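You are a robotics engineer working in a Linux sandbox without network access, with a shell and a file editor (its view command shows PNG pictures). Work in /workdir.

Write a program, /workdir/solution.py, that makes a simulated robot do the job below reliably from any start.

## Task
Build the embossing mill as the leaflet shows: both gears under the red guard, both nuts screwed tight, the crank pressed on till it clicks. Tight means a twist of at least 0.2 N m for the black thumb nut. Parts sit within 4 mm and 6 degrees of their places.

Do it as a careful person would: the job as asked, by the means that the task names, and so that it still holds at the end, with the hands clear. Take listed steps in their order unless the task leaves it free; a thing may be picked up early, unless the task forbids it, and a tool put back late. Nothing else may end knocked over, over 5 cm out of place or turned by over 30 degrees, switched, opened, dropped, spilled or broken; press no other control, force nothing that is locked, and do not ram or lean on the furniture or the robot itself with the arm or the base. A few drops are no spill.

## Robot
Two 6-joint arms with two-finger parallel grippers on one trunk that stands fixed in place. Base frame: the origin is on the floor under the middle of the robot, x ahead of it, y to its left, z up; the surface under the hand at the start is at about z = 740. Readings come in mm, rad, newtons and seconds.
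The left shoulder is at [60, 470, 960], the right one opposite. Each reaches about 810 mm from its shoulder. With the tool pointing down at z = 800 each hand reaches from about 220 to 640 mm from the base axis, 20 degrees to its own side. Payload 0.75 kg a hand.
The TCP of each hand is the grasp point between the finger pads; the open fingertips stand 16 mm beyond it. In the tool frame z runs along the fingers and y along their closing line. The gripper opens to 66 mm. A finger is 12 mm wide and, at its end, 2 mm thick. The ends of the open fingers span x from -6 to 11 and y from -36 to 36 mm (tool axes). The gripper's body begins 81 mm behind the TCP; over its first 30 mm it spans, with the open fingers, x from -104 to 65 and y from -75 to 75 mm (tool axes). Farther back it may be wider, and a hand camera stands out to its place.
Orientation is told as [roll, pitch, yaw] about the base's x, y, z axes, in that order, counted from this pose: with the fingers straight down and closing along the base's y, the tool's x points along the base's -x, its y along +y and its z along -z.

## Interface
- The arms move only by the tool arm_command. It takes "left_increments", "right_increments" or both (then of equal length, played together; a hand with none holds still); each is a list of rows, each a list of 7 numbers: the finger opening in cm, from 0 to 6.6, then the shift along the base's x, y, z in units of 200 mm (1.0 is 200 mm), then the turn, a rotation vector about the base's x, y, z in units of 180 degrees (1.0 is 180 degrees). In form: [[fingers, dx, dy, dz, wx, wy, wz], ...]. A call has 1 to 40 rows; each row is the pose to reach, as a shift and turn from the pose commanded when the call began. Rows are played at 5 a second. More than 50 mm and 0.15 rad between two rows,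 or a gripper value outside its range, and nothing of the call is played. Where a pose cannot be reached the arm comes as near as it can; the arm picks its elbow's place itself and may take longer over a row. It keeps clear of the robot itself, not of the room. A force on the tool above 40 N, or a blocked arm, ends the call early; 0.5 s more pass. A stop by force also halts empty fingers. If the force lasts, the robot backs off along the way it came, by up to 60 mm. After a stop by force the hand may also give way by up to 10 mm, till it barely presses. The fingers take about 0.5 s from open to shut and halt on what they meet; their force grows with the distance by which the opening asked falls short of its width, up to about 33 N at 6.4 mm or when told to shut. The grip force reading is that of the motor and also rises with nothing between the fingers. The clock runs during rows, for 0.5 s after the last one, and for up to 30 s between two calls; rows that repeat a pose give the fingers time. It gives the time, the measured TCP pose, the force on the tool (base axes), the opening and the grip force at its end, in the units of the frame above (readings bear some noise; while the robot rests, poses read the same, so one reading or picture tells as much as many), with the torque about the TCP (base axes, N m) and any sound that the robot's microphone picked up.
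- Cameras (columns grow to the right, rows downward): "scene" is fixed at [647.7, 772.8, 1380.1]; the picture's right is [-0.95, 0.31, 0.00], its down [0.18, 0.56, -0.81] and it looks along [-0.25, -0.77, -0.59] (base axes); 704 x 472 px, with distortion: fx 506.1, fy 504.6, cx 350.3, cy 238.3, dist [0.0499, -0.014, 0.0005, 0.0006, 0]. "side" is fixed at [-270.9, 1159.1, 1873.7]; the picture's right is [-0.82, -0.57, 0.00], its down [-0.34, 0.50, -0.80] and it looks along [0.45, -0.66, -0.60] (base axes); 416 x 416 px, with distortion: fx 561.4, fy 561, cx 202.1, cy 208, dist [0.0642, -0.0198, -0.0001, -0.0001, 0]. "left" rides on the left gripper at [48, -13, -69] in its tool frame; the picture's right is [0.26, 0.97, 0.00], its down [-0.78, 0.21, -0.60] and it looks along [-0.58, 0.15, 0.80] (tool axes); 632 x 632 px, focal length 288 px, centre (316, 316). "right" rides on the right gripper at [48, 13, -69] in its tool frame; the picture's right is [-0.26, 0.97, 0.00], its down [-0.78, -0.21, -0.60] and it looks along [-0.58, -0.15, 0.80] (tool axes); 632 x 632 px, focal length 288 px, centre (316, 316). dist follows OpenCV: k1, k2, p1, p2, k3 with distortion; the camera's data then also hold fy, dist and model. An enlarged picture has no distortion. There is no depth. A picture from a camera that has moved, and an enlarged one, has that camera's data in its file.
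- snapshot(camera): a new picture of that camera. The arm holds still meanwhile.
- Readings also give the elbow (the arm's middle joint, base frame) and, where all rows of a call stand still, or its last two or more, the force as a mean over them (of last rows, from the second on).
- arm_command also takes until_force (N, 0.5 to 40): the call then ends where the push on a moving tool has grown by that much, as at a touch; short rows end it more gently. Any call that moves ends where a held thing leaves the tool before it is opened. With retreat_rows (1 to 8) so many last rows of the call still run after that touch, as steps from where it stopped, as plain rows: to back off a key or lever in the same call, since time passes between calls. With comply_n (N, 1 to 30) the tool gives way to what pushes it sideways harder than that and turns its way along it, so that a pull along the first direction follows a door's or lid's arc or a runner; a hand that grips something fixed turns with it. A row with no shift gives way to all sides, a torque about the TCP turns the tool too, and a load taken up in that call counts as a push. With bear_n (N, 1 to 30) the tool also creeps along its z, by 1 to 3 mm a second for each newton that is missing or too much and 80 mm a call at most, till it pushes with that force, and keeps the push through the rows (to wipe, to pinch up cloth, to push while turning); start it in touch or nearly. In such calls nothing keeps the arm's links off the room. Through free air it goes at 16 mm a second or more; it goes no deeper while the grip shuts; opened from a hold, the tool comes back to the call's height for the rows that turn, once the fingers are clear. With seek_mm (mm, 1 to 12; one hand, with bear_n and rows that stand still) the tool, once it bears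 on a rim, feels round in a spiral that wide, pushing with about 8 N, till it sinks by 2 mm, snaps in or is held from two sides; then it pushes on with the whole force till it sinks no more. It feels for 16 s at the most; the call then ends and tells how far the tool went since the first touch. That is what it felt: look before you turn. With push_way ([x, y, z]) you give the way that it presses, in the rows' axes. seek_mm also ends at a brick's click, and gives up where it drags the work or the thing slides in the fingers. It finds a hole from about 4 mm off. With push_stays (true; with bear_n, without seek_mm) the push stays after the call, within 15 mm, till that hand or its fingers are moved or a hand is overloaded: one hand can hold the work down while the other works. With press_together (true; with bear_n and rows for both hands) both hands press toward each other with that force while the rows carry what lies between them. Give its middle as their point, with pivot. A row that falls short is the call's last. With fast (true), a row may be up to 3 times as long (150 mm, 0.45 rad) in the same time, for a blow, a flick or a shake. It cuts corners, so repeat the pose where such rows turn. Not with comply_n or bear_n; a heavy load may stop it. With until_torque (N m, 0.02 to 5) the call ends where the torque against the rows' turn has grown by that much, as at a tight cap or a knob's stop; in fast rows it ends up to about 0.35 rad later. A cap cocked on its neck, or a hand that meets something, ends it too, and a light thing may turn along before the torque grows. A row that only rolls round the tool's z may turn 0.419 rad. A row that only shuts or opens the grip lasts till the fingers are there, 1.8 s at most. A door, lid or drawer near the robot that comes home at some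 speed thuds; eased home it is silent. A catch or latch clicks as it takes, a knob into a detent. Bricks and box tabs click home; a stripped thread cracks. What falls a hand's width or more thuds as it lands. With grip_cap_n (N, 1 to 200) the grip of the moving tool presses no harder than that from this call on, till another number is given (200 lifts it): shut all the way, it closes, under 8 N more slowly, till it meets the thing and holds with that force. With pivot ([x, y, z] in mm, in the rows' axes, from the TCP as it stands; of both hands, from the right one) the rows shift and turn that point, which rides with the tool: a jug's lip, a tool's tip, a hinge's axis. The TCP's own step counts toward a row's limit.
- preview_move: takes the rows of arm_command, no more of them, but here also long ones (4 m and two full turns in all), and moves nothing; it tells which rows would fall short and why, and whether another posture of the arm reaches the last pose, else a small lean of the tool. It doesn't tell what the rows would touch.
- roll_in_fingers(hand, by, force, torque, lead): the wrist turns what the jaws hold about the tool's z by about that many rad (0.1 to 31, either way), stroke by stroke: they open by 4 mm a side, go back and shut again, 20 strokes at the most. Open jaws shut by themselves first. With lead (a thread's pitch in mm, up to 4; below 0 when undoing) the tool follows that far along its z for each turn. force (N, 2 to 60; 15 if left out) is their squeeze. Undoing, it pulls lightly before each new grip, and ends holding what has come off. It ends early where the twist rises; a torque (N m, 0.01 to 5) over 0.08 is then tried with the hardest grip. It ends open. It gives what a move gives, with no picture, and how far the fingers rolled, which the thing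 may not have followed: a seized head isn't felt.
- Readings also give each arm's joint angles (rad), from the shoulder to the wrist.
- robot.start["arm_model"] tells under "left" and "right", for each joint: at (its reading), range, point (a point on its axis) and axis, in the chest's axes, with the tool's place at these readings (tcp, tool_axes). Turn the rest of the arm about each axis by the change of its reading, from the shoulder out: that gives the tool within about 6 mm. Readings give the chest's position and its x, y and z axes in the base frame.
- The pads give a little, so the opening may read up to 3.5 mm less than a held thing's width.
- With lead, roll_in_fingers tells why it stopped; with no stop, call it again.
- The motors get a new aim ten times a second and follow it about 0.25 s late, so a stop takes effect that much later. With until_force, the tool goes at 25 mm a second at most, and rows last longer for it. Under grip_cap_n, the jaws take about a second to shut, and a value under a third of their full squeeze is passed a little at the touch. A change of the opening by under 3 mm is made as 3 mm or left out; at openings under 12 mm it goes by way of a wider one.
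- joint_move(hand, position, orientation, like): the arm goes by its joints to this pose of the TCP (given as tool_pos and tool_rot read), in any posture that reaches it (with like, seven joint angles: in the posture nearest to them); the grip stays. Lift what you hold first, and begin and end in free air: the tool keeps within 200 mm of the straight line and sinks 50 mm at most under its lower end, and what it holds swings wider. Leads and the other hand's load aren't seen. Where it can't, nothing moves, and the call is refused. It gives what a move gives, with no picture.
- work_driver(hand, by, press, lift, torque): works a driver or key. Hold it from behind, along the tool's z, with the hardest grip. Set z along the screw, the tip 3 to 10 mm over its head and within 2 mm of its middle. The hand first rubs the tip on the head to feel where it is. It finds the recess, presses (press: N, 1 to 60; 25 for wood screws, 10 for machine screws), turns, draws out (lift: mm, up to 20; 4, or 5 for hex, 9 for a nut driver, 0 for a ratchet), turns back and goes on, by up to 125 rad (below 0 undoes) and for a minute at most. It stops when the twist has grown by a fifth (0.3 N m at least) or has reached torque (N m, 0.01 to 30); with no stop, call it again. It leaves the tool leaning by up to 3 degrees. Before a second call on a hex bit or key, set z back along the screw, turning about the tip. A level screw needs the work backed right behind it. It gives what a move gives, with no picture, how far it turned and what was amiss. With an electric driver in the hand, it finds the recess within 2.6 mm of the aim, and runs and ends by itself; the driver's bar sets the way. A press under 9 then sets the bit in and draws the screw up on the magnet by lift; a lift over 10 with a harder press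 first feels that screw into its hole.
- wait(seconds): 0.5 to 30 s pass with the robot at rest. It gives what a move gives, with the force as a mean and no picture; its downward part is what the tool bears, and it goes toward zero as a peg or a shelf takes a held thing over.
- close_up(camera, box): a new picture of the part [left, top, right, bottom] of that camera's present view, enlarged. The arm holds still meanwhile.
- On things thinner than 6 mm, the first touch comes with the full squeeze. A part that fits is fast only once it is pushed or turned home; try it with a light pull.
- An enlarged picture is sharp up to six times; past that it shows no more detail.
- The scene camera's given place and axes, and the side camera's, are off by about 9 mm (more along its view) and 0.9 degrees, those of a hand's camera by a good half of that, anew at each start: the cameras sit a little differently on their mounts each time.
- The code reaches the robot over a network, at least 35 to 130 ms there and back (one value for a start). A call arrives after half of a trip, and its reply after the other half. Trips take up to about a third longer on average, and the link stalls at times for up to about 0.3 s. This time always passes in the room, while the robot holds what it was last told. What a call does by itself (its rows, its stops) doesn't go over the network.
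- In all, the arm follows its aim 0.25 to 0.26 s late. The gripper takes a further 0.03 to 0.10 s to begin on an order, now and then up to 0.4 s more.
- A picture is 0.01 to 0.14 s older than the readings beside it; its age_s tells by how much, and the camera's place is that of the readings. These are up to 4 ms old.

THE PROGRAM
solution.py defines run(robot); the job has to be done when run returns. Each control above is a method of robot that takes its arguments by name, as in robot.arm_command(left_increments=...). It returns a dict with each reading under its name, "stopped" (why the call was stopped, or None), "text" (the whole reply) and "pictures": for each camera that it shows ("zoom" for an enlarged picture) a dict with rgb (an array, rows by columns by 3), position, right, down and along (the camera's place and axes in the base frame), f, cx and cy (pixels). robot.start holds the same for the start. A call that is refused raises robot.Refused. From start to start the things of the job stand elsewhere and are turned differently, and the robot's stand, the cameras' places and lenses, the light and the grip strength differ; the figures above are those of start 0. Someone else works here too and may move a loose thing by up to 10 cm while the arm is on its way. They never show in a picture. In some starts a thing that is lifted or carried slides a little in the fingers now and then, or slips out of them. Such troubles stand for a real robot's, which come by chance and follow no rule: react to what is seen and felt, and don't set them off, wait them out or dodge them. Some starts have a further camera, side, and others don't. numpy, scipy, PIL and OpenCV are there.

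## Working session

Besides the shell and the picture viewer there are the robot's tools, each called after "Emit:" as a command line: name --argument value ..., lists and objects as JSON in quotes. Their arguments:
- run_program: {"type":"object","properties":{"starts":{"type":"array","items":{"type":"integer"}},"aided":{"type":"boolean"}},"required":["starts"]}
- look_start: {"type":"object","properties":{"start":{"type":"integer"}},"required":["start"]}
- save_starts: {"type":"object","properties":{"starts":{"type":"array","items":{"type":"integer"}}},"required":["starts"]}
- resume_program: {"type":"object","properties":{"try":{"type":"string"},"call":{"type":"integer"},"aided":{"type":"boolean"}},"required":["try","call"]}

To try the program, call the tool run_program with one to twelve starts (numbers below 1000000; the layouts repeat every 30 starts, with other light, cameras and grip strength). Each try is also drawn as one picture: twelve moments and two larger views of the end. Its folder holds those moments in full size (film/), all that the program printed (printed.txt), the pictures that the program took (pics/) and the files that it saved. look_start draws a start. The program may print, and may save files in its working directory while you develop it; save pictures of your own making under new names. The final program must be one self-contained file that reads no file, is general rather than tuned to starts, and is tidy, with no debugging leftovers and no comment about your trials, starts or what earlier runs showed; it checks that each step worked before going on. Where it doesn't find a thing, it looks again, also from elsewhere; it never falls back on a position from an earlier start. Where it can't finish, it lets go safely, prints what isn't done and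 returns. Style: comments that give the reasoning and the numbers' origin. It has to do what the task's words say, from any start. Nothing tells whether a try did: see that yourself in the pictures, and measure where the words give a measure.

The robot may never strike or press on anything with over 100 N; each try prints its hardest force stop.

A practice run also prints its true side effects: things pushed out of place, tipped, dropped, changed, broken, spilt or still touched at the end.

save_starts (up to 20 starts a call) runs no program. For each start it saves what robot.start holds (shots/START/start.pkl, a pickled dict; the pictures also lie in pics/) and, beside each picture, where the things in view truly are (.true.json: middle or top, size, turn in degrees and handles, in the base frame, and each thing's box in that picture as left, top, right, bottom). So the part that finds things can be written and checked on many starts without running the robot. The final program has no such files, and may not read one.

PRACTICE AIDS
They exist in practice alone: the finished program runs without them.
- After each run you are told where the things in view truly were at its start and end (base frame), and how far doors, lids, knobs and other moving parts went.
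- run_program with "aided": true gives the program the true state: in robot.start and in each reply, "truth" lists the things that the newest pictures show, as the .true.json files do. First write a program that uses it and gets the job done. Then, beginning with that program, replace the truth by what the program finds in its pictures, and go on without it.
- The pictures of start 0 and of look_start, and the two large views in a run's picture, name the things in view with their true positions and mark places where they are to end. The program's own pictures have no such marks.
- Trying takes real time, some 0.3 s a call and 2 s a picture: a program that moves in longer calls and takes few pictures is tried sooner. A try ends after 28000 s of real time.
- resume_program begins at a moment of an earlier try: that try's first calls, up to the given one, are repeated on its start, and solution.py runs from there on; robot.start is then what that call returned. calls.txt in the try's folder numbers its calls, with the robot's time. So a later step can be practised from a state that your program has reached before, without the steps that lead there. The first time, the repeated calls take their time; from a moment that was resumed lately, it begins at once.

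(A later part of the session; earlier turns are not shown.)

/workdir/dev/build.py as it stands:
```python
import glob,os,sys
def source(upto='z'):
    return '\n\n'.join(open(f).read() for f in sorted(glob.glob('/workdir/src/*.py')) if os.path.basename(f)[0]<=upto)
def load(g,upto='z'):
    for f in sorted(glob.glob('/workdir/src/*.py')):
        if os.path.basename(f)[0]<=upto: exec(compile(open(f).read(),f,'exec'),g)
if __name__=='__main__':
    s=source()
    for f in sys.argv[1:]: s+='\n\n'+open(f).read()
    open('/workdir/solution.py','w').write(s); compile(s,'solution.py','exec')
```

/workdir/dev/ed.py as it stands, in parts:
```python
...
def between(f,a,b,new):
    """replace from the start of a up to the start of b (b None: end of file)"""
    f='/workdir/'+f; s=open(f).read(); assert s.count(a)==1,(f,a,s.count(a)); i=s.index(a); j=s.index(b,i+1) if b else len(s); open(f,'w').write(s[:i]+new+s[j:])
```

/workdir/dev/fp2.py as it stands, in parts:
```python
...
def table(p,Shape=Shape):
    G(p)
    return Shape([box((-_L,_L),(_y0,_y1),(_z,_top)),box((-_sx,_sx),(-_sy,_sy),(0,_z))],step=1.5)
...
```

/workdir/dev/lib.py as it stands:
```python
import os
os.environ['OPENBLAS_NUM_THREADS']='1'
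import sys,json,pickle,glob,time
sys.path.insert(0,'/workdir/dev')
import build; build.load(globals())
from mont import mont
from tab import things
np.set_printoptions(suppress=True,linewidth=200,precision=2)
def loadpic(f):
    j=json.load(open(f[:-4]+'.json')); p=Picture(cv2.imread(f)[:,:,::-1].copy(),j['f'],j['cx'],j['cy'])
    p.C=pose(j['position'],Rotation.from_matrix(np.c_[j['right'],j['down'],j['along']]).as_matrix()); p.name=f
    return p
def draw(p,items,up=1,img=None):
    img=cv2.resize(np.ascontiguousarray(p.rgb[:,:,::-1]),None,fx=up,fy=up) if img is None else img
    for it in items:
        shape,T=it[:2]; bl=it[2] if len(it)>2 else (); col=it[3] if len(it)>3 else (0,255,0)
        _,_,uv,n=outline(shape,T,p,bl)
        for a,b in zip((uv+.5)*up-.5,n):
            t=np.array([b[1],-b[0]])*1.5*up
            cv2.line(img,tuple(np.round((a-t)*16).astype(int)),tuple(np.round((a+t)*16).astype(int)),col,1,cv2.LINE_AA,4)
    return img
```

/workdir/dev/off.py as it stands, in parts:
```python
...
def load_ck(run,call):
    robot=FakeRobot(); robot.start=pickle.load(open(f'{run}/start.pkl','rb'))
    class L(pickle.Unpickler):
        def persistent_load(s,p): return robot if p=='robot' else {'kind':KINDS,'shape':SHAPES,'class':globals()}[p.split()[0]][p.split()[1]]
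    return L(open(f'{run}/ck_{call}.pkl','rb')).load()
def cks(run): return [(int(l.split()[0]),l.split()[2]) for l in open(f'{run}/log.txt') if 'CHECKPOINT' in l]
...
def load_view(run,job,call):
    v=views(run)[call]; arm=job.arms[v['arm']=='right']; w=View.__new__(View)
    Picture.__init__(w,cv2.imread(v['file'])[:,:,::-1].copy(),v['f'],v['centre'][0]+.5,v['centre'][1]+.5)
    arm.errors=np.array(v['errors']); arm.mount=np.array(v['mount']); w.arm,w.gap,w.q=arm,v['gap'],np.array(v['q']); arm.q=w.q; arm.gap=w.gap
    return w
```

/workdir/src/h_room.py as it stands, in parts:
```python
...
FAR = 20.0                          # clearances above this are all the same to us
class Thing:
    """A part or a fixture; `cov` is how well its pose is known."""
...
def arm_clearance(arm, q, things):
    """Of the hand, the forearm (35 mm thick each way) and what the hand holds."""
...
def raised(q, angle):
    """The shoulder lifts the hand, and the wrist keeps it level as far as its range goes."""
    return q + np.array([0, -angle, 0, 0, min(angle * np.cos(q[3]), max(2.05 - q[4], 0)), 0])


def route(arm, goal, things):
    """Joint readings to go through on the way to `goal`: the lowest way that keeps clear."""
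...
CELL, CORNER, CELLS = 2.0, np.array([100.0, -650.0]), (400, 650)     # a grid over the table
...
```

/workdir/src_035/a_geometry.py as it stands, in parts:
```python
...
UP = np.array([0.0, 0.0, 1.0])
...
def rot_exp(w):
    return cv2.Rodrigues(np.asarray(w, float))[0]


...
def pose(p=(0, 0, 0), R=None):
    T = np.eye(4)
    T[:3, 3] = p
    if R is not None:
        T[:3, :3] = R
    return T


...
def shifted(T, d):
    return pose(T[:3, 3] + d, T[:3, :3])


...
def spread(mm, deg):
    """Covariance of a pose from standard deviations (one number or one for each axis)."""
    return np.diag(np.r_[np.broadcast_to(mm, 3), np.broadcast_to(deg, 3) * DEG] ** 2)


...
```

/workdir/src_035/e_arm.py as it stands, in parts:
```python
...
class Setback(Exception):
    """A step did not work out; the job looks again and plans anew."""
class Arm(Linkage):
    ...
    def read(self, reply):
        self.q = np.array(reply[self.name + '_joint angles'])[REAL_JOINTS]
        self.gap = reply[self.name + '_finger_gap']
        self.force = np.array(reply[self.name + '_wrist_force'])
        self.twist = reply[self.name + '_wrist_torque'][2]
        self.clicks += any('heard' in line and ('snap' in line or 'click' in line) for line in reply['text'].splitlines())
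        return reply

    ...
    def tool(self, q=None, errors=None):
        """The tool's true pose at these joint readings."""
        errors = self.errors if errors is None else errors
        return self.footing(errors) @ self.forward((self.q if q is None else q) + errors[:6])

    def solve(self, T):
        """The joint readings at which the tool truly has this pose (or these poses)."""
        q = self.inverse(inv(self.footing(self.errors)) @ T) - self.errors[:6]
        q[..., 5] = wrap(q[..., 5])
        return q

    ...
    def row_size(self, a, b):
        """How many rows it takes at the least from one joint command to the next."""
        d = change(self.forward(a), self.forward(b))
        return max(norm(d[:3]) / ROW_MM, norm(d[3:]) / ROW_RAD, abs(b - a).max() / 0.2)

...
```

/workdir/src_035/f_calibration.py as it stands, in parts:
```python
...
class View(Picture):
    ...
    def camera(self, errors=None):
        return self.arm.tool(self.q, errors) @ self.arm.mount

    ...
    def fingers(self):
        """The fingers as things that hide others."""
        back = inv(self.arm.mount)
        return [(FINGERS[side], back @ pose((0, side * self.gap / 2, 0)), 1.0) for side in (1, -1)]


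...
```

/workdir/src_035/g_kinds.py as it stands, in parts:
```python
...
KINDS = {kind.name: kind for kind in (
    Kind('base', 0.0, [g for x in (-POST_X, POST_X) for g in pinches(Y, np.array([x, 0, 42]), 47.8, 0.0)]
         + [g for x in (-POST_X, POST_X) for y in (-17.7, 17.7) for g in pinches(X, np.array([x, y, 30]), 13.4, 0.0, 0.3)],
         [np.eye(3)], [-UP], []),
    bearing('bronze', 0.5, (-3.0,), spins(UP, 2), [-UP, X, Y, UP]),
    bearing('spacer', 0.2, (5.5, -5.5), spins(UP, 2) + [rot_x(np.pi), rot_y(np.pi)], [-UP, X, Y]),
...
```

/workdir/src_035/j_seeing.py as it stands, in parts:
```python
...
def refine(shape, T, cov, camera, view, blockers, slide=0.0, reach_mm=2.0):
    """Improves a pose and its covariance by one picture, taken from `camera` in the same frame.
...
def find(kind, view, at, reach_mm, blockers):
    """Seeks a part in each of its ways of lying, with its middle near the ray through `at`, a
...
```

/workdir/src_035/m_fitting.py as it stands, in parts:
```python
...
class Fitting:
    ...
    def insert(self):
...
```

```bash
cd /workdir; ls -la /tmp/ca*.pkl; cat > dev/ro2.py <<'E'
exec(open('/workdir/dev/off.py').read())
import collections
np.set_printoptions(suppress=True,precision=2,linewidth=200)
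job=load_ck('runs/035_start180',cks('runs/035_start180')[0][0])
cases=sum((pickle.load(open(f,'rb')) for f in glob.glob('/tmp/ca?.pkl')),[])
LAST=[]
def note(*a,**k):
    if 'NARROW' in a[0]: LAST.append(a[1:])
def setup(case):
    run,tag,name,q,goal,gap,errors,held,things=case; arm=job.arms[name=='right']; arm.q,arm.gap,arm.errors=q,gap,errors
    things=[Thing(KINDS[k].shape,T,KINDS[k]) if isinstance(k,str) else Thing(k,T) for k,T in things]
    arm.held=Thing(KINDS[held[0]].shape,np.eye(4),KINDS[held[0]]) if held else None; arm.hold=held[1] if held else None
    return arm,goal,things
t0=time.time(); rows=0
for case in cases:
    arm,goal,things=setup(case); LAST.clear()
    try: stops=route(arm,goal,things)
    except Setback: stops=None
    if stops: rows+=sum(arm.row_size(a,b) for a,b in zip([arm.q]+stops,stops))
    if LAST and LAST[0][0]>2:
        worst=None
        if stops:
            Q=np.vstack([np.linspace(a,b,20) for a,b in zip([arm.q]+stops,stops)]); c=[arm_clearance(arm,q,things) for q in Q]; k=int(np.argmin(c))
            who=[(arm_clearance(arm,Q[k],[t]),t.kind.name if t.kind else 'fix') for t in things]+[(arm_clearance(arm,Q[k],[])-.01,'furn')]
            worst=(k,len(Q),round(min(c),1),min(who)[1],arm.tool(Q[k])[:3,3].round())
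        print(case[0][-3:],case[1],case[2],round(LAST[0][0],1),np.array(LAST[0][1]),worst)
print(len(cases),'rows',rows/len(cases),'s',(time.time()-t0)/len(cases))
E
python3 dev/ro2.py
```

```text
-rw-r--r-- 1 agent agent 4107424 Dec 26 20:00 /tmp/ca1.pkl
-rw-r--r-- 1 agent agent 4008490 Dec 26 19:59 /tmp/ca2.pkl
-rw-r--r-- 1 agent agent  180646 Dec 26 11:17 /tmp/cal0.pkl
-rw-r--r-- 1 agent agent  181019 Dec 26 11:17 /tmp/cal17.pkl
-rw-r--r-- 1 agent agent  180782 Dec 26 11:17 /tmp/cal25.pkl
-rw-r--r-- 1 agent agent  180646 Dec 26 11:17 /tmp/cal8.pkl
180 seat bronze left 10.7 [6.61 8.99] (5, 60, 6.0, 'furn', array([316., 449., 838.]))
182 seat white left 6.8 [18.18  8.93] (59, 60, 8.9, 'base', array([321., -59., 891.]))
182 park left 3.9 [-0.91 20.  ] (0, 60, -0.9, 'base', array([ 270., -184.,  830.]))
182 seat table right 2.7 [20. 20.] (58, 60, 18.4, 'nut', array([415., -16., 868.]))
183 down guard left 15.4 [20. 20.] (36, 60, 2.8, 'furn', array([ 347.,  362., 1016.]))
183 approach guard left 17.8 [ 4.85 20.  ] None
183 seat table left 2.1 [20. 20.] (58, 60, 16.8, 'nut', array([215.,  -3., 864.]))
184 seat table left 4.0 [18.61 20.  ] (8, 60, 13.2, 'furn', array([227., 308., 873.]))
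188 approach white left 4.1 [20.    4.01] (19, 20, 4.0, 'furn', array([461., 450., 842.]))
188 seat white left 11.2 [3.8  8.93] (0, 20, 3.8, 'furn', array([461., 450., 807.]))
188 down nut right 4.2 [20.    9.34] (58, 60, 9.3, 'base', array([ 278., -220.,  806.]))
188 approach nut right 2.4 [12.02 20.  ] (0, 60, 12.0, 'plate', array([ 293., -200.,  798.]))
188 down table left 9.8 [ 9.04 20.  ] (19, 60, 8.2, 'furn', array([543., 460., 869.]))
188 approach table right 2.8 [20.    6.51] (59, 60, 6.5, 'nut', array([270., 176., 800.]))
190 down spacer left 5.6 [20. 20.] (39, 60, 12.4, 'furn', array([440., 461., 925.]))
190 approach spacer left 10.6 [20.  4.] (19, 20, 4.0, 'furn', array([463., 450., 852.]))
190 seat spacer left 5.3 [4.  8.5] (0, 20, 4.0, 'furn', array([463., 450., 816.]))
190 approach nut left 2.0 [20.   16.61] (58, 60, 16.1, 'guard', array([566., 261., 870.]))
190 seat nut left 5.1 [ 7.02 20.  ] (0, 60, 7.0, 'guard', array([570., 259., 815.]))
191 approach table left 5.5 [ 4. 20.] (2, 60, 3.6, 'furn', array([338., 450., 872.]))
192 seat spacer left 5.0 [3.38 8.5 ] (0, 20, 3.4, 'furn', array([467., 450., 817.]))
192 down table left 5.5 [20.  4.] (19, 20, 4.0, 'furn', array([469., 450., 840.]))
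192 approach table left 13.2 [4. 4.] (19, 20, 4.0, 'furn', array([447., 450., 883.]))
200 approach table left 6.2 [ 2.93 20.  ] (0, 20, 2.9, 'furn', array([511., 438., 853.]))
200 seat table left 4.2 [20.   19.06] (19, 60, 13.8, 'furn', array([501., 430., 944.]))
205 seat spacer left 8.3 [2.94 8.5 ] (0, 20, 2.9, 'furn', array([441., 452., 817.]))
205 down guard left 5.7 [20.   15.07] (39, 60, 12.3, 'furn', array([407., 447., 897.]))
205 approach spacer left 2.5 [12.6 20. ] (5, 60, 10.9, 'guard', array([412., 440., 867.]))
464 rows 12.933938114021965 s 0.12271099871602552
```

```bash
cd /workdir; cat > /tmp/e1.py <<'E'
import sys; sys.path.insert(0,'/workdir/dev')
from ed import *
between('src/h_room.py','def route(arm','CELL, CORNER','''def climb(arm, q, top):
    """Readings that take the hand up to this height: straight up at first, if it reaches, and
    then by the shoulder, which gives about 450 mm for each radian."""
    T = arm.tool(q)
    above = arm.solve(shifted(T, UP * min(top - T[2, 3], 70)))
    stops = [above] if above[2] > 0.4 and above[4] < 2.1 and abs(above - q).max() < 0.6 else [q]
    return stops + [raised(stops[0], (top - arm.tool(stops[0])[2, 3]) / 450)]


def ways(arm, goal):
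    """Series of joint readings that lead to `goal`, the shorter ones first."""
    yield [goal]
    for inward, rise in itertools.product((False, True), (40, 90, 160, 230)):
        top = max(arm.tool()[2, 3], arm.tool(goal)[2, 3]) + rise
        up, down = climb(arm, arm.q, top), climb(arm, goal, top)[::-1]
        # A wrist that turns sweeps wide, and has the most room over the middle of the table.
        waist = max(arm.q[0], goal[0], 0.6)
        yield up + [np.r_[waist, q[1:]] for q in (up[-1], down[0]) if inward] + down + [goal]


def route(arm, goal, things):
    """The shortest way to `goal` that keeps clear, or else the clearest. Near its ends it need
    not be much clearer than they are."""
    ends = [(q, arm_clearance(arm, q, things)) for q in (arm.q, goal)]
    least, clearest = FAR - 10, None
    for stops in ways(arm, goal):
        short = 0.0
        for q in np.vstack([np.linspace(a, b, int(4 * arm.row_size(a, b)) + 2)[1:] for a, b in zip([arm.q] + stops, stops)]):
            needed = min(FAR - 2, *(room - 1 + 10 * max(arm.row_size(q, end) - 1.5, 0) for end, room in ends))
            short = max(short, needed - arm_clearance(arm, q, things))
            if short > least:
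                break
        if short < least - 1 or short == 0:
            least, clearest = short, stops
        if least < 1.5:
            break
    if least > 0: note('   NARROW', least, [room for _, room in ends])
    if not clearest:
        raise Setback('there is no clear way')
    return clearest


''')
E
python3 /tmp/e1.py; python3 dev/build.py dev/x_full.py; python3 dev/ro2.py
```

```text
180 seat bronze left 3.2 [6.61 8.99] (24, 100, 6.1, 'furn', array([315., 449., 887.]))
182 seat white left 2.8 [18.18  8.93] (99, 100, 8.9, 'base', array([321., -59., 891.]))
182 seat table right 2.8 [20. 20.] (77, 100, 15.5, 'nut', array([416., -16., 862.]))
188 approach white left 4.1 [20.    4.01] (19, 20, 4.0, 'furn', array([461., 450., 842.]))
188 seat white left 7.7 [3.8  8.93] (0, 20, 3.8, 'furn', array([461., 450., 807.]))
190 seat spacer left 3.3 [4.  8.5] (0, 20, 4.0, 'furn', array([463., 450., 816.]))
192 approach table left 2.9 [4. 4.] (19, 20, 4.0, 'furn', array([447., 450., 883.]))
192 seat table right 2.2 [20. 20.] (94, 100, 15.6, 'nut', array([231., -14., 861.]))
200 seat table left 6.8 [20.   19.06] (56, 100, 11.2, 'nut', array([288.,  55., 941.]))
464 rows 12.279544101316496 s 0.09188245699323457
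```

```bash
cd /workdir; cat > /tmp/t3.py <<'E'
exec(open('/workdir/dev/off.py').read())
np.set_printoptions(suppress=True,precision=2,linewidth=200)
def flips(kind,axes): return [pose(kind.shape.middle,rot_exp(a*np.pi))@pose(-kind.shape.middle) for a in axes]
run='runs/035_start184'; job=load_ck(run,629); kind=KINDS['guard']
for c,at in ((646,(682,222,748)),(684,(643,113,745)),(694,(508,87,745)),(696,(508,87,745)),(709,(332,450,740)),(713,(332,450,740)),(729,(290,392,740)),(731,(290,392,740)),(796,(291,388,740)),(809,(331,451,740))):
    view=load_view(run,job,c); bl=view.fingers()
    found=find(kind,view,np.array(at,float),25,bl)
    if not found: print(c,'none'); continue
    odds,T,cov=found[0]
    fits=[refine(kind.shape,T@F,spread(2,2),view.camera(),view,bl) for F in [np.eye(4)]+flips(kind,np.eye(3))]
    print(c,T[2,:3].round(1),T[:3,2].round(1),[(round(f.score,2),f.count) for f in fits])
E
python3 /tmp/t3.py; sed -n 1,94p src/k_survey.py
```

```text
646 [-1.   0.2  0. ] [-0.4 -0.9  0. ] [(0.45, 176), (0.45, 176), (0.27, 334), (0.25, 334)]
684 [-1.   0.1  0.1] [0.4 0.9 0.1] [(0.92, 178), (0.92, 177), (0.46, 332), (0.5, 332)]
694 [-1. -0.  0.] [-0.3 -0.9  0. ] [(0.53, 218), (0.56, 204), (0.3, 339), (0.28, 371)]
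696 [-1.  -0.  -0.1] [-0.3 -1.  -0.1] [(0.85, 123), (0.85, 123), (0.3, 334), (0.31, 336)]
709 [ 0.1 -1.  -0.1] [ 0.4 -0.9 -0.1] [(0.66, 235), (0.6, 221), (0.52, 153), (0.52, 153)]
713 [-1. -0. -0.] [-0.4  0.9 -0. ] [(0.46, 157), (0.4, 189), (0.21, 366), (0.26, 319)]
729 [ 0.  0. -1.] [-0.  0. -1.] [(0.76, 201), (0.79, 152), (0.39, 287), (0.36, 358)]
731 [-0.  0. -1.] [ 0.  0. -1.] [(0.76, 180), (0.53, 99), (0.65, 93), (0.44, 154)]
796 [ 1. -0.  0.] [-0.8  0.6  0. ] [(0.72, 332), (0.64, 356), (0.76, 155), (0.76, 149)]
809 [ 0.1 -0.   1. ] [-0.1  0.   1. ] [(0.88, 136), (0.49, 237), (0.35, 186), (0.8, 98)]
# ----------------------------------------------------------------------------------------
# Finding the parts. Each patch of a fitting colour is enlarged and searched for the part's
# edges, and each pose found is tried on the pictures from the other lookouts.
# ----------------------------------------------------------------------------------------

# In the order of search: what may hide others, or is unmistakable, comes first.
COLOURS = {'guard': 'red', 'plate': 'green', 'brass': 'gold', 'steel': 'grey', 'table': 'grey', 'crank': 'grey',
           'white': 'light', 'spacer': 'dark', 'nut': 'dark', 'bronze': 'gold'}


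class Spot:
    """A patch in a top view, the kinds that it has yet to be searched for, and an enlarged picture."""

    def __init__(self, top, points, kinds, view):
        self.top, self.points, self.kinds, self.view = top, points, kinds, view
        self.untried = list(kinds)


class Finding(Thing):
    def __init__(self, kind, T, cov, odds):
        super().__init__(kind.shape, T, kind, cov)
        self.odds, self.evidence, self.scores = odds, 0.0, []

    def sure(self):
        return sum(score > self.kind.clear + 0.08 for score in self.scores) >= 2


class Survey:
    def __init__(self, known, wanted):
        """`wanted` gives for each name how many such parts are missing from `known`."""
        self.known, self.wanted = [thing for thing in known if thing.kind], wanted
        self.tops, self.spots, self.findings = [], [], []
        self.visited = []           # where puzzle() has sent the camera
        self.leaflet = [thing for thing in known if not thing.kind and thing.shape.high[2] > 100]

    def open_kinds(self):
        names = [finding.kind.name for finding in self.result(sure=True)]
        return [KINDS[name] for name in COLOURS if names.count(name) < self.wanted.get(name, 0)]

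    def explained(self, spot, things):
        return at_cells(morph(spot.top.cover(things + self.leaflet), cv2.MORPH_DILATE, 8), spot.points).mean() > 0.55

    def add(self, view):
        """Takes a whole picture in, and enlarges what is new in it."""
        top, wanted, zooms = TopView(view), self.open_kinds(), []
        self.tops.append(top)
        self.find_leaflet()
        solid = self.known + self.result(sure=True)
        for colour in dict.fromkeys(COLOURS[kind.name] for kind in wanted):
            # A part may also have fallen on the base.
            cover = top.cover(self.leaflet + [thing for thing in solid if colour == 'green' or thing.kind.name != 'base'])
            for patch in patches(top.masks[colour] & ~morph(cover | top.leaflet, cv2.MORPH_DILATE, 10), 110):
                points = GROUND_POINTS[patch]
                length = max(cv2.minAreaRect(points[:, :2].astype(np.float32))[1])
                kinds = [kind for kind in wanted if COLOURS[kind.name] == colour and 0.65 < length / kind.shape.radius < 4.5]
                if kinds:
                    rim = circle(max(max(kind.shape.radius for kind in kinds) * 1.3, length / 2) + 10, sides=8)
                    rim = points.mean(0) + np.insert(rim, 2, 0, 1)
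                    fitting = [zoom for zoom in zooms if zoom.shows(rim) == 1]
                    zooms += [] if fitting else [close_view(view.arm, rim, 5)]
                    self.spots.append(Spot(top, points, kinds, (fitting or zooms)[-1]))
        sure = self.result(sure=True)
        for finding in self.findings:
            if not any(overlap(finding, other) for other in sure):
                self.test(finding, top)

    def test(self, finding, top):
        """Refines a pose by a lookout's best picture of it, and adds up what speaks for it."""
        def shown(view):
            return view.shows(finding.corners()) * (1 + 1e-5 * view.f)

        view = max((spot.view for spot in self.spots if spot.top is top), key=shown, default=None)
        cells = top.cover([finding]) & top.seen
        if view is None or shown(view) < 0.6 or cells.sum() < 20:
            return
        solid = self.known + [other for other in self.result(sure=True) if not overlap(finding, other)]
        # From one lookout to the next, the arm's calibration is off by about 1.5 mm.
        fit = refine(finding.shape, finding.T, finding.cov + spread(1.5, 0.5), view.camera(), view,
                     screens(view, finding, solid), reach_mm=3.0)
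        colour = top.masks[COLOURS[finding.kind.name]][cells].mean()
        if fit.score > max(finding.kind.least, 0.42) and colour > 0.2 and fit.count * finding.shape.step > 3 * finding.shape.radius:
            finding.T, finding.cov = fit.T, fit.cov
            finding.evidence += finding.odds * evidence(finding.shape, fit) * (1 - top.bare[cells].mean()) ** 2
            finding.scores.append(fit.score)

    def examine(self, spot, kind):
        at = spot.points.mean(0) - 4 * UP
        deck = at + (spot.top.eye - at) * (TABLE_Z + DECK_Z - at[2]) / (spot.top.eye[2] - at[2])
        if at_cells(ground_mask(thing.corners() for thing in self.known if thing.kind.name == 'base'), deck):
            at = deck
        blockers = screens(spot.view, Thing(kind.shape, pose(at - kind.shape.middle)), self.known + self.result(sure=True))
        reach = max(8 + 0.5 * kind.shape.radius, np.ptp(spot.points, axis=0).max() / 2 - kind.shape.radius / 2)
        for odds, T, cov in find(kind, spot.view, at, reach, blockers):
            finding = Finding(kind, gear_first(T, spot.view) if kind.name in ('steel', 'brass') else T, cov, odds)
```

```bash
cd /workdir; f(){ awk -v a=$2 -v b=$3 '$1>=a && $1<=b' runs/035_start$1/log.txt | grep -vE "^[0-9]+ +(travel|base|settle|SURVEY|local|room|corner|HOVER|LEANED)" | sed -E 's/ +/ /g; s/\[ /[/g' | cut -c1-130; }; echo 183; grep -E "SETBACK|SHOVE|shoved|pressed" runs/035_start183/log.txt | head -24 | sed -E 's/ +/ /g' | cut -c1-120; echo 191; f 191 672 742; echo 205; f 205 905 940; echo 180; f 180 462 490
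```

```text
183
642 PLAN guard 2.95 left SHOVE [670.2 79.9 745.4] [-138.0 0.0 0.0] 
648 pressed [1.1 0.5 2.9] [-4.2 1.7 3.5] 
649 shoved [-138.0 0.0 0.0] [-144.2 1.6 -12.5] [ 2.1 -1.4 -3.6] 
656 SETBACK it is not where it was @fill>bring>shove>find_again
665 PLAN guard 2.96 left SHOVE [666.7 74.5 747.5] [-138.0 0.0 0.0] 
671 pressed [ 0.5 -0.6 1.6] [ 3.7 -3.8 3.3] 
672 shoved [-138.0 0.0 0.0] [-145.7 2.2 -12.7] [-2.2 3.7 -2.5] 
679 SETBACK it is not where it was @fill>bring>shove>find_again
688 PLAN guard 2.97 left SHOVE [665.3 72.0 747.3] [-138.0 0.0 0.0] 
694 pressed [ 1.3 -0.6 2.3] [ 6.3 -5.3 3.2] 
695 shoved [-138.0 0.0 0.0] [-143.5 1.5 -11.9] [ 2.1 -1.4 -0.9] 
702 SETBACK it is not where it was @fill>bring>shove>find_again
711 PLAN guard 3.35 left SHOVE [631.0 69.6 748.8] [-108.0 -90.0 0.0] 
717 pressed [ 0.5 -0.6 2.5] [-0.4 0.8 4.3] 
718 shoved [-108.0 -90.0 0.0] [-112.4 -94.4 3.1] [ 2.3 -2.9 3.2] 
822 SETBACK it does not go in @fill>bring>fit>insert>tip_in
875 SETBACK it does not go in @fill>bring>fit>insert>tip_in
927 SETBACK it does not go in @fill>bring>fit>insert>tip_in
978 SETBACK it does not go in @fill>bring>fit>insert>tip_in
1030 SETBACK it does not go in @fill>bring>fit>insert>tip_in
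1081 SETBACK it does not go in @fill>bring>fit>insert>tip_in
1131 SETBACK it does not go in @fill>bring>fit>insert>tip_in
1181 SETBACK it does not go in @fill>bring>fit>insert>tip_in
1233 SETBACK it does not go in @fill>bring>fit>insert>tip_in
191
673 see guard 0.85 262 [0.9 -2.1 1.9] [-0.3 -0.2 0.0] [702.9 184.1 749.4] #260
678 pressed [0.5 -0.0 1.7] [-10.2 3.4 4.9] 
679 shoved [0.0 138.0 0.0] [2.3 143.4 2.3] [-4.4 -0.5 4.3] 
682 see guard 0.93 341 [3.4 -3.1 -0.5] [0.2 -0.2 1.1] [708.6 324.4 748.9] #261
682 PLAN guard 4.01 left SHOVE [710.0 373.9 748.8] [-66.0 120.0 0.0] 
684 see guard 0.87 307 [-1.2 -0.1 -0.1] [-0.4 -0.0 -0.1] [707.3 324.3 748.8] #262
688 pressed [1.1 -1.3 2.4] [12.9 -3.6 5.2] 
689 shoved [-66.0 120.0 0.0] [-65.2 122.1 1.7] [-0.2 -1.0 3.8] 
690 NARROW 1.77 [7.729788659157712, 20.0] 
692 see guard 0.72 370 [4.6 -2.8 -1.1] [0.1 -0.0 8.5] [646.7 443.6 747.6] #263
692 PLAN guard 9.1 left False [640.9 492.8 747.2] [304.3 271.1 749.4] 
692 NARROW 3.85 [20.0, 6.80920673173443] 
694 see guard 0.74 323 [-1.3 0.1 1.6] [0.0 0.2 0.2] [645.5 443.7 749.2] #264
696 see guard 0.82 258 [0.1 -0.0 -0.1] [0.6 -0.2 0.1] [645.6 443.7 749.1] #265
698 gap 49.0 50.0 
700 held 0.85 0 [-1.9 0.3 -0.7] [0.3 -0.2 -0.5] 49.0 #266
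700 NARROW 7.31 [-10.484075502122096, 20.0] 
702 held 0.77 0 [0.2 -0.0 -0.0] [-0.2 -0.1 0.1] 49.0 #267
707 see guard 0.8 272 [-0.5 2.1 -0.4] [0.3 -4.8 -0.2] [305.5 271.0 749.5] #268
707 PLAN guard 3.79 left False [351.2 289.6 753.5] [270.0 270.0 740.0] 
709 see guard 0.76 312 [0.4 -1.1 0.3] [0.2 -0.1 0.1] [305.9 269.9 749.8] #269
711 see guard 0.79 221 [-0.3 0.4 -0.1] [0.3 0.1 0.0] [305.6 270.3 749.7] #270
713 gap 49.2 50.0 
715 held 0.89 0 [-1.1 1.2 0.4] [-0.4 -0.0 -0.6] 49.2 #271
717 held 0.86 10 [9.8 -0.5 10.5] [0.5 8.2 0.1] 49.2 #272
722 see guard 0.34 329 [-1.9 1.9 -0.7] [-7.4 -3.1 0.1] [269.1 269.8 737.7] #273
722 SETBACK it is not where it was @fill>bring>put_down>check_place
730 FOUND 
730 PLAN guard 7.71 left False [243.7 298.2 749.0] [304.3 271.1 749.4] 
732 see guard 0.74 328 [-0.0 -0.1 -0.5] [0.4 0.6 0.2] [278.5 262.9 748.9] #274
734 see guard 0.7 334 [0.2 0.3 0.3] [0.2 -0.6 -0.0] [278.7 263.2 749.2] #275
736 gap 48.8 50.0 
738 held 0.71 10 [-0.7 0.5 0.2] [-0.1 0.2 -0.7] 48.8 #276
738 NARROW 8.95 [16.45552297466304, 20.0] 
740 held 0.79 0 [0.1 -0.0 -0.1] [-0.5 -0.1 0.1] 48.8 #277
205
907 see guard 0.86 148 [1.0 0.8 -1.5] [0.0 0.1 0.2] [299.0 77.3 743.3] #392
907 SITS [-0.8 1.0 -1.5] 0.21 
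908 see table 0.98 29 [-0.3 -0.0 -0.7] [0.0 -0.3 -0.0] [349.4 11.5 744.1] #393
909 see table 0.86 93 [0.5 -1.1 -1.6] [-0.5 -0.5 -0.3] [250.3 7.8 743.2] #394
909 SITS [1.1 0.4 -1.6] 0.78 
910 see crank 0.68 171 [0.3 0.7 -0.4] [-1.8 -0.4 -0.1] [301.6 -45.5 820.0] #395
910 SITS [-5.3 0.4 -0.4] 0.53 
915 see table 0.79 165 [-0.5 -1.7 -3.1] [-0.5 -0.1 0.1] [348.6 10.1 741.7] #397
915 SITS [1.7 -0.5 -3.1] 0.49 
917 see table 0.8 165 [-0.3 -1.6 -3.1] [-0.4 -0.1 0.1] [348.6 10.3 741.7] #399
917 SITS [1.6 -0.4 -3.1] 0.43 
920 see table 0.74 165 [0.5 -1.7 -2.5] [-0.7 -0.7 0.2] [349.4 10.2 742.3] #401
920 SITS [1.7 0.4 -2.5] 0.99 
920 SETBACK it does not sit in its place @fill>fasten>check_seat
922 PLAN table 3.39 left True [349.1 10.6 772.3] [0.0 50.0 4.8] 
924 see table 0.73 141 [3.2 2.2 3.1] [1.6 -2.5 -0.3] [352.6 12.4 745.5] #402
924 SETBACK there is no room for the fingers @fill>bring>pick
926 PLAN table 4.79 left True [350.9 12.0 775.4] [0.0 50.0 4.8] 
928 see table 0.7 140 [0.3 0.7 0.3] [0.4 0.0 -0.3] [352.9 13.2 745.7] #403
930 see table 0.73 147 [-3.0 -1.4 -1.7] [-1.3 2.8 0.5] [349.9 11.8 744.0] #404
933 gap 57.4 58.0 
935 held 0.63 10 [-2.5 2.8 -0.9] [-2.6 -0.2 0.4] 57.4 #405
937 held 0.65 0 [-0.1 -0.9 -0.0] [1.1 -0.3 0.2] 57.4 #406
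938 side [-1.0 0.0 0.0] 1.08 inf 
940 held 0.68 0 [-0.0 0.0 0.2] [0.2 0.1 0.1] 57.4 #408
180
462 held 0.58 0 [-0.2 0.0 0.2] [-0.2 0.5 0.5] 24.3 #204
462 DOWN [-0.4 -0.6 0.0] over entry -2.0 left 6.5 [-0.3 -0.6 -0.4] [-5.3 9.2 -1.0] 
463 STROKE 6.5 5.21 24.3 0.07 [-3.1 5.7 -5.3] [3.0 2.0 13.1] 
466 see nut 0.59 175 [0.1 -0.0 -0.2] [-0.3 -0.0 0.2] [348.4 -34.7 859.8] #206
469 SAID arm_command stopped in row 2 (left hand): the held thing left the tool; the commanded pose is now the measured one 
469 SETBACK the nut is not on its stud @fill>bring>fit>screw>screw>regrip
474 see nut 0.6 164 [0.3 -0.4 0.2] [-0.1 -0.5 0.0] [348.6 -35.1 860.2] #208
474 SITS [0.4 0.3 5.9] 0.48 
482 see nut 0.55 176 [0.1 -0.5 -0.2] [0.8 -0.2 0.1] [348.4 -35.3 860.0] #210
485 STROKE 5.72 5.18 25.5 0.01 [3.7 6.5 -0.5] [2.3 0.5 15.3] 
488 see nut 0.55 176 [-0.2 -0.5 -0.3] [0.8 -0.2 -0.3] [348.1 -35.2 858.9] #211
```

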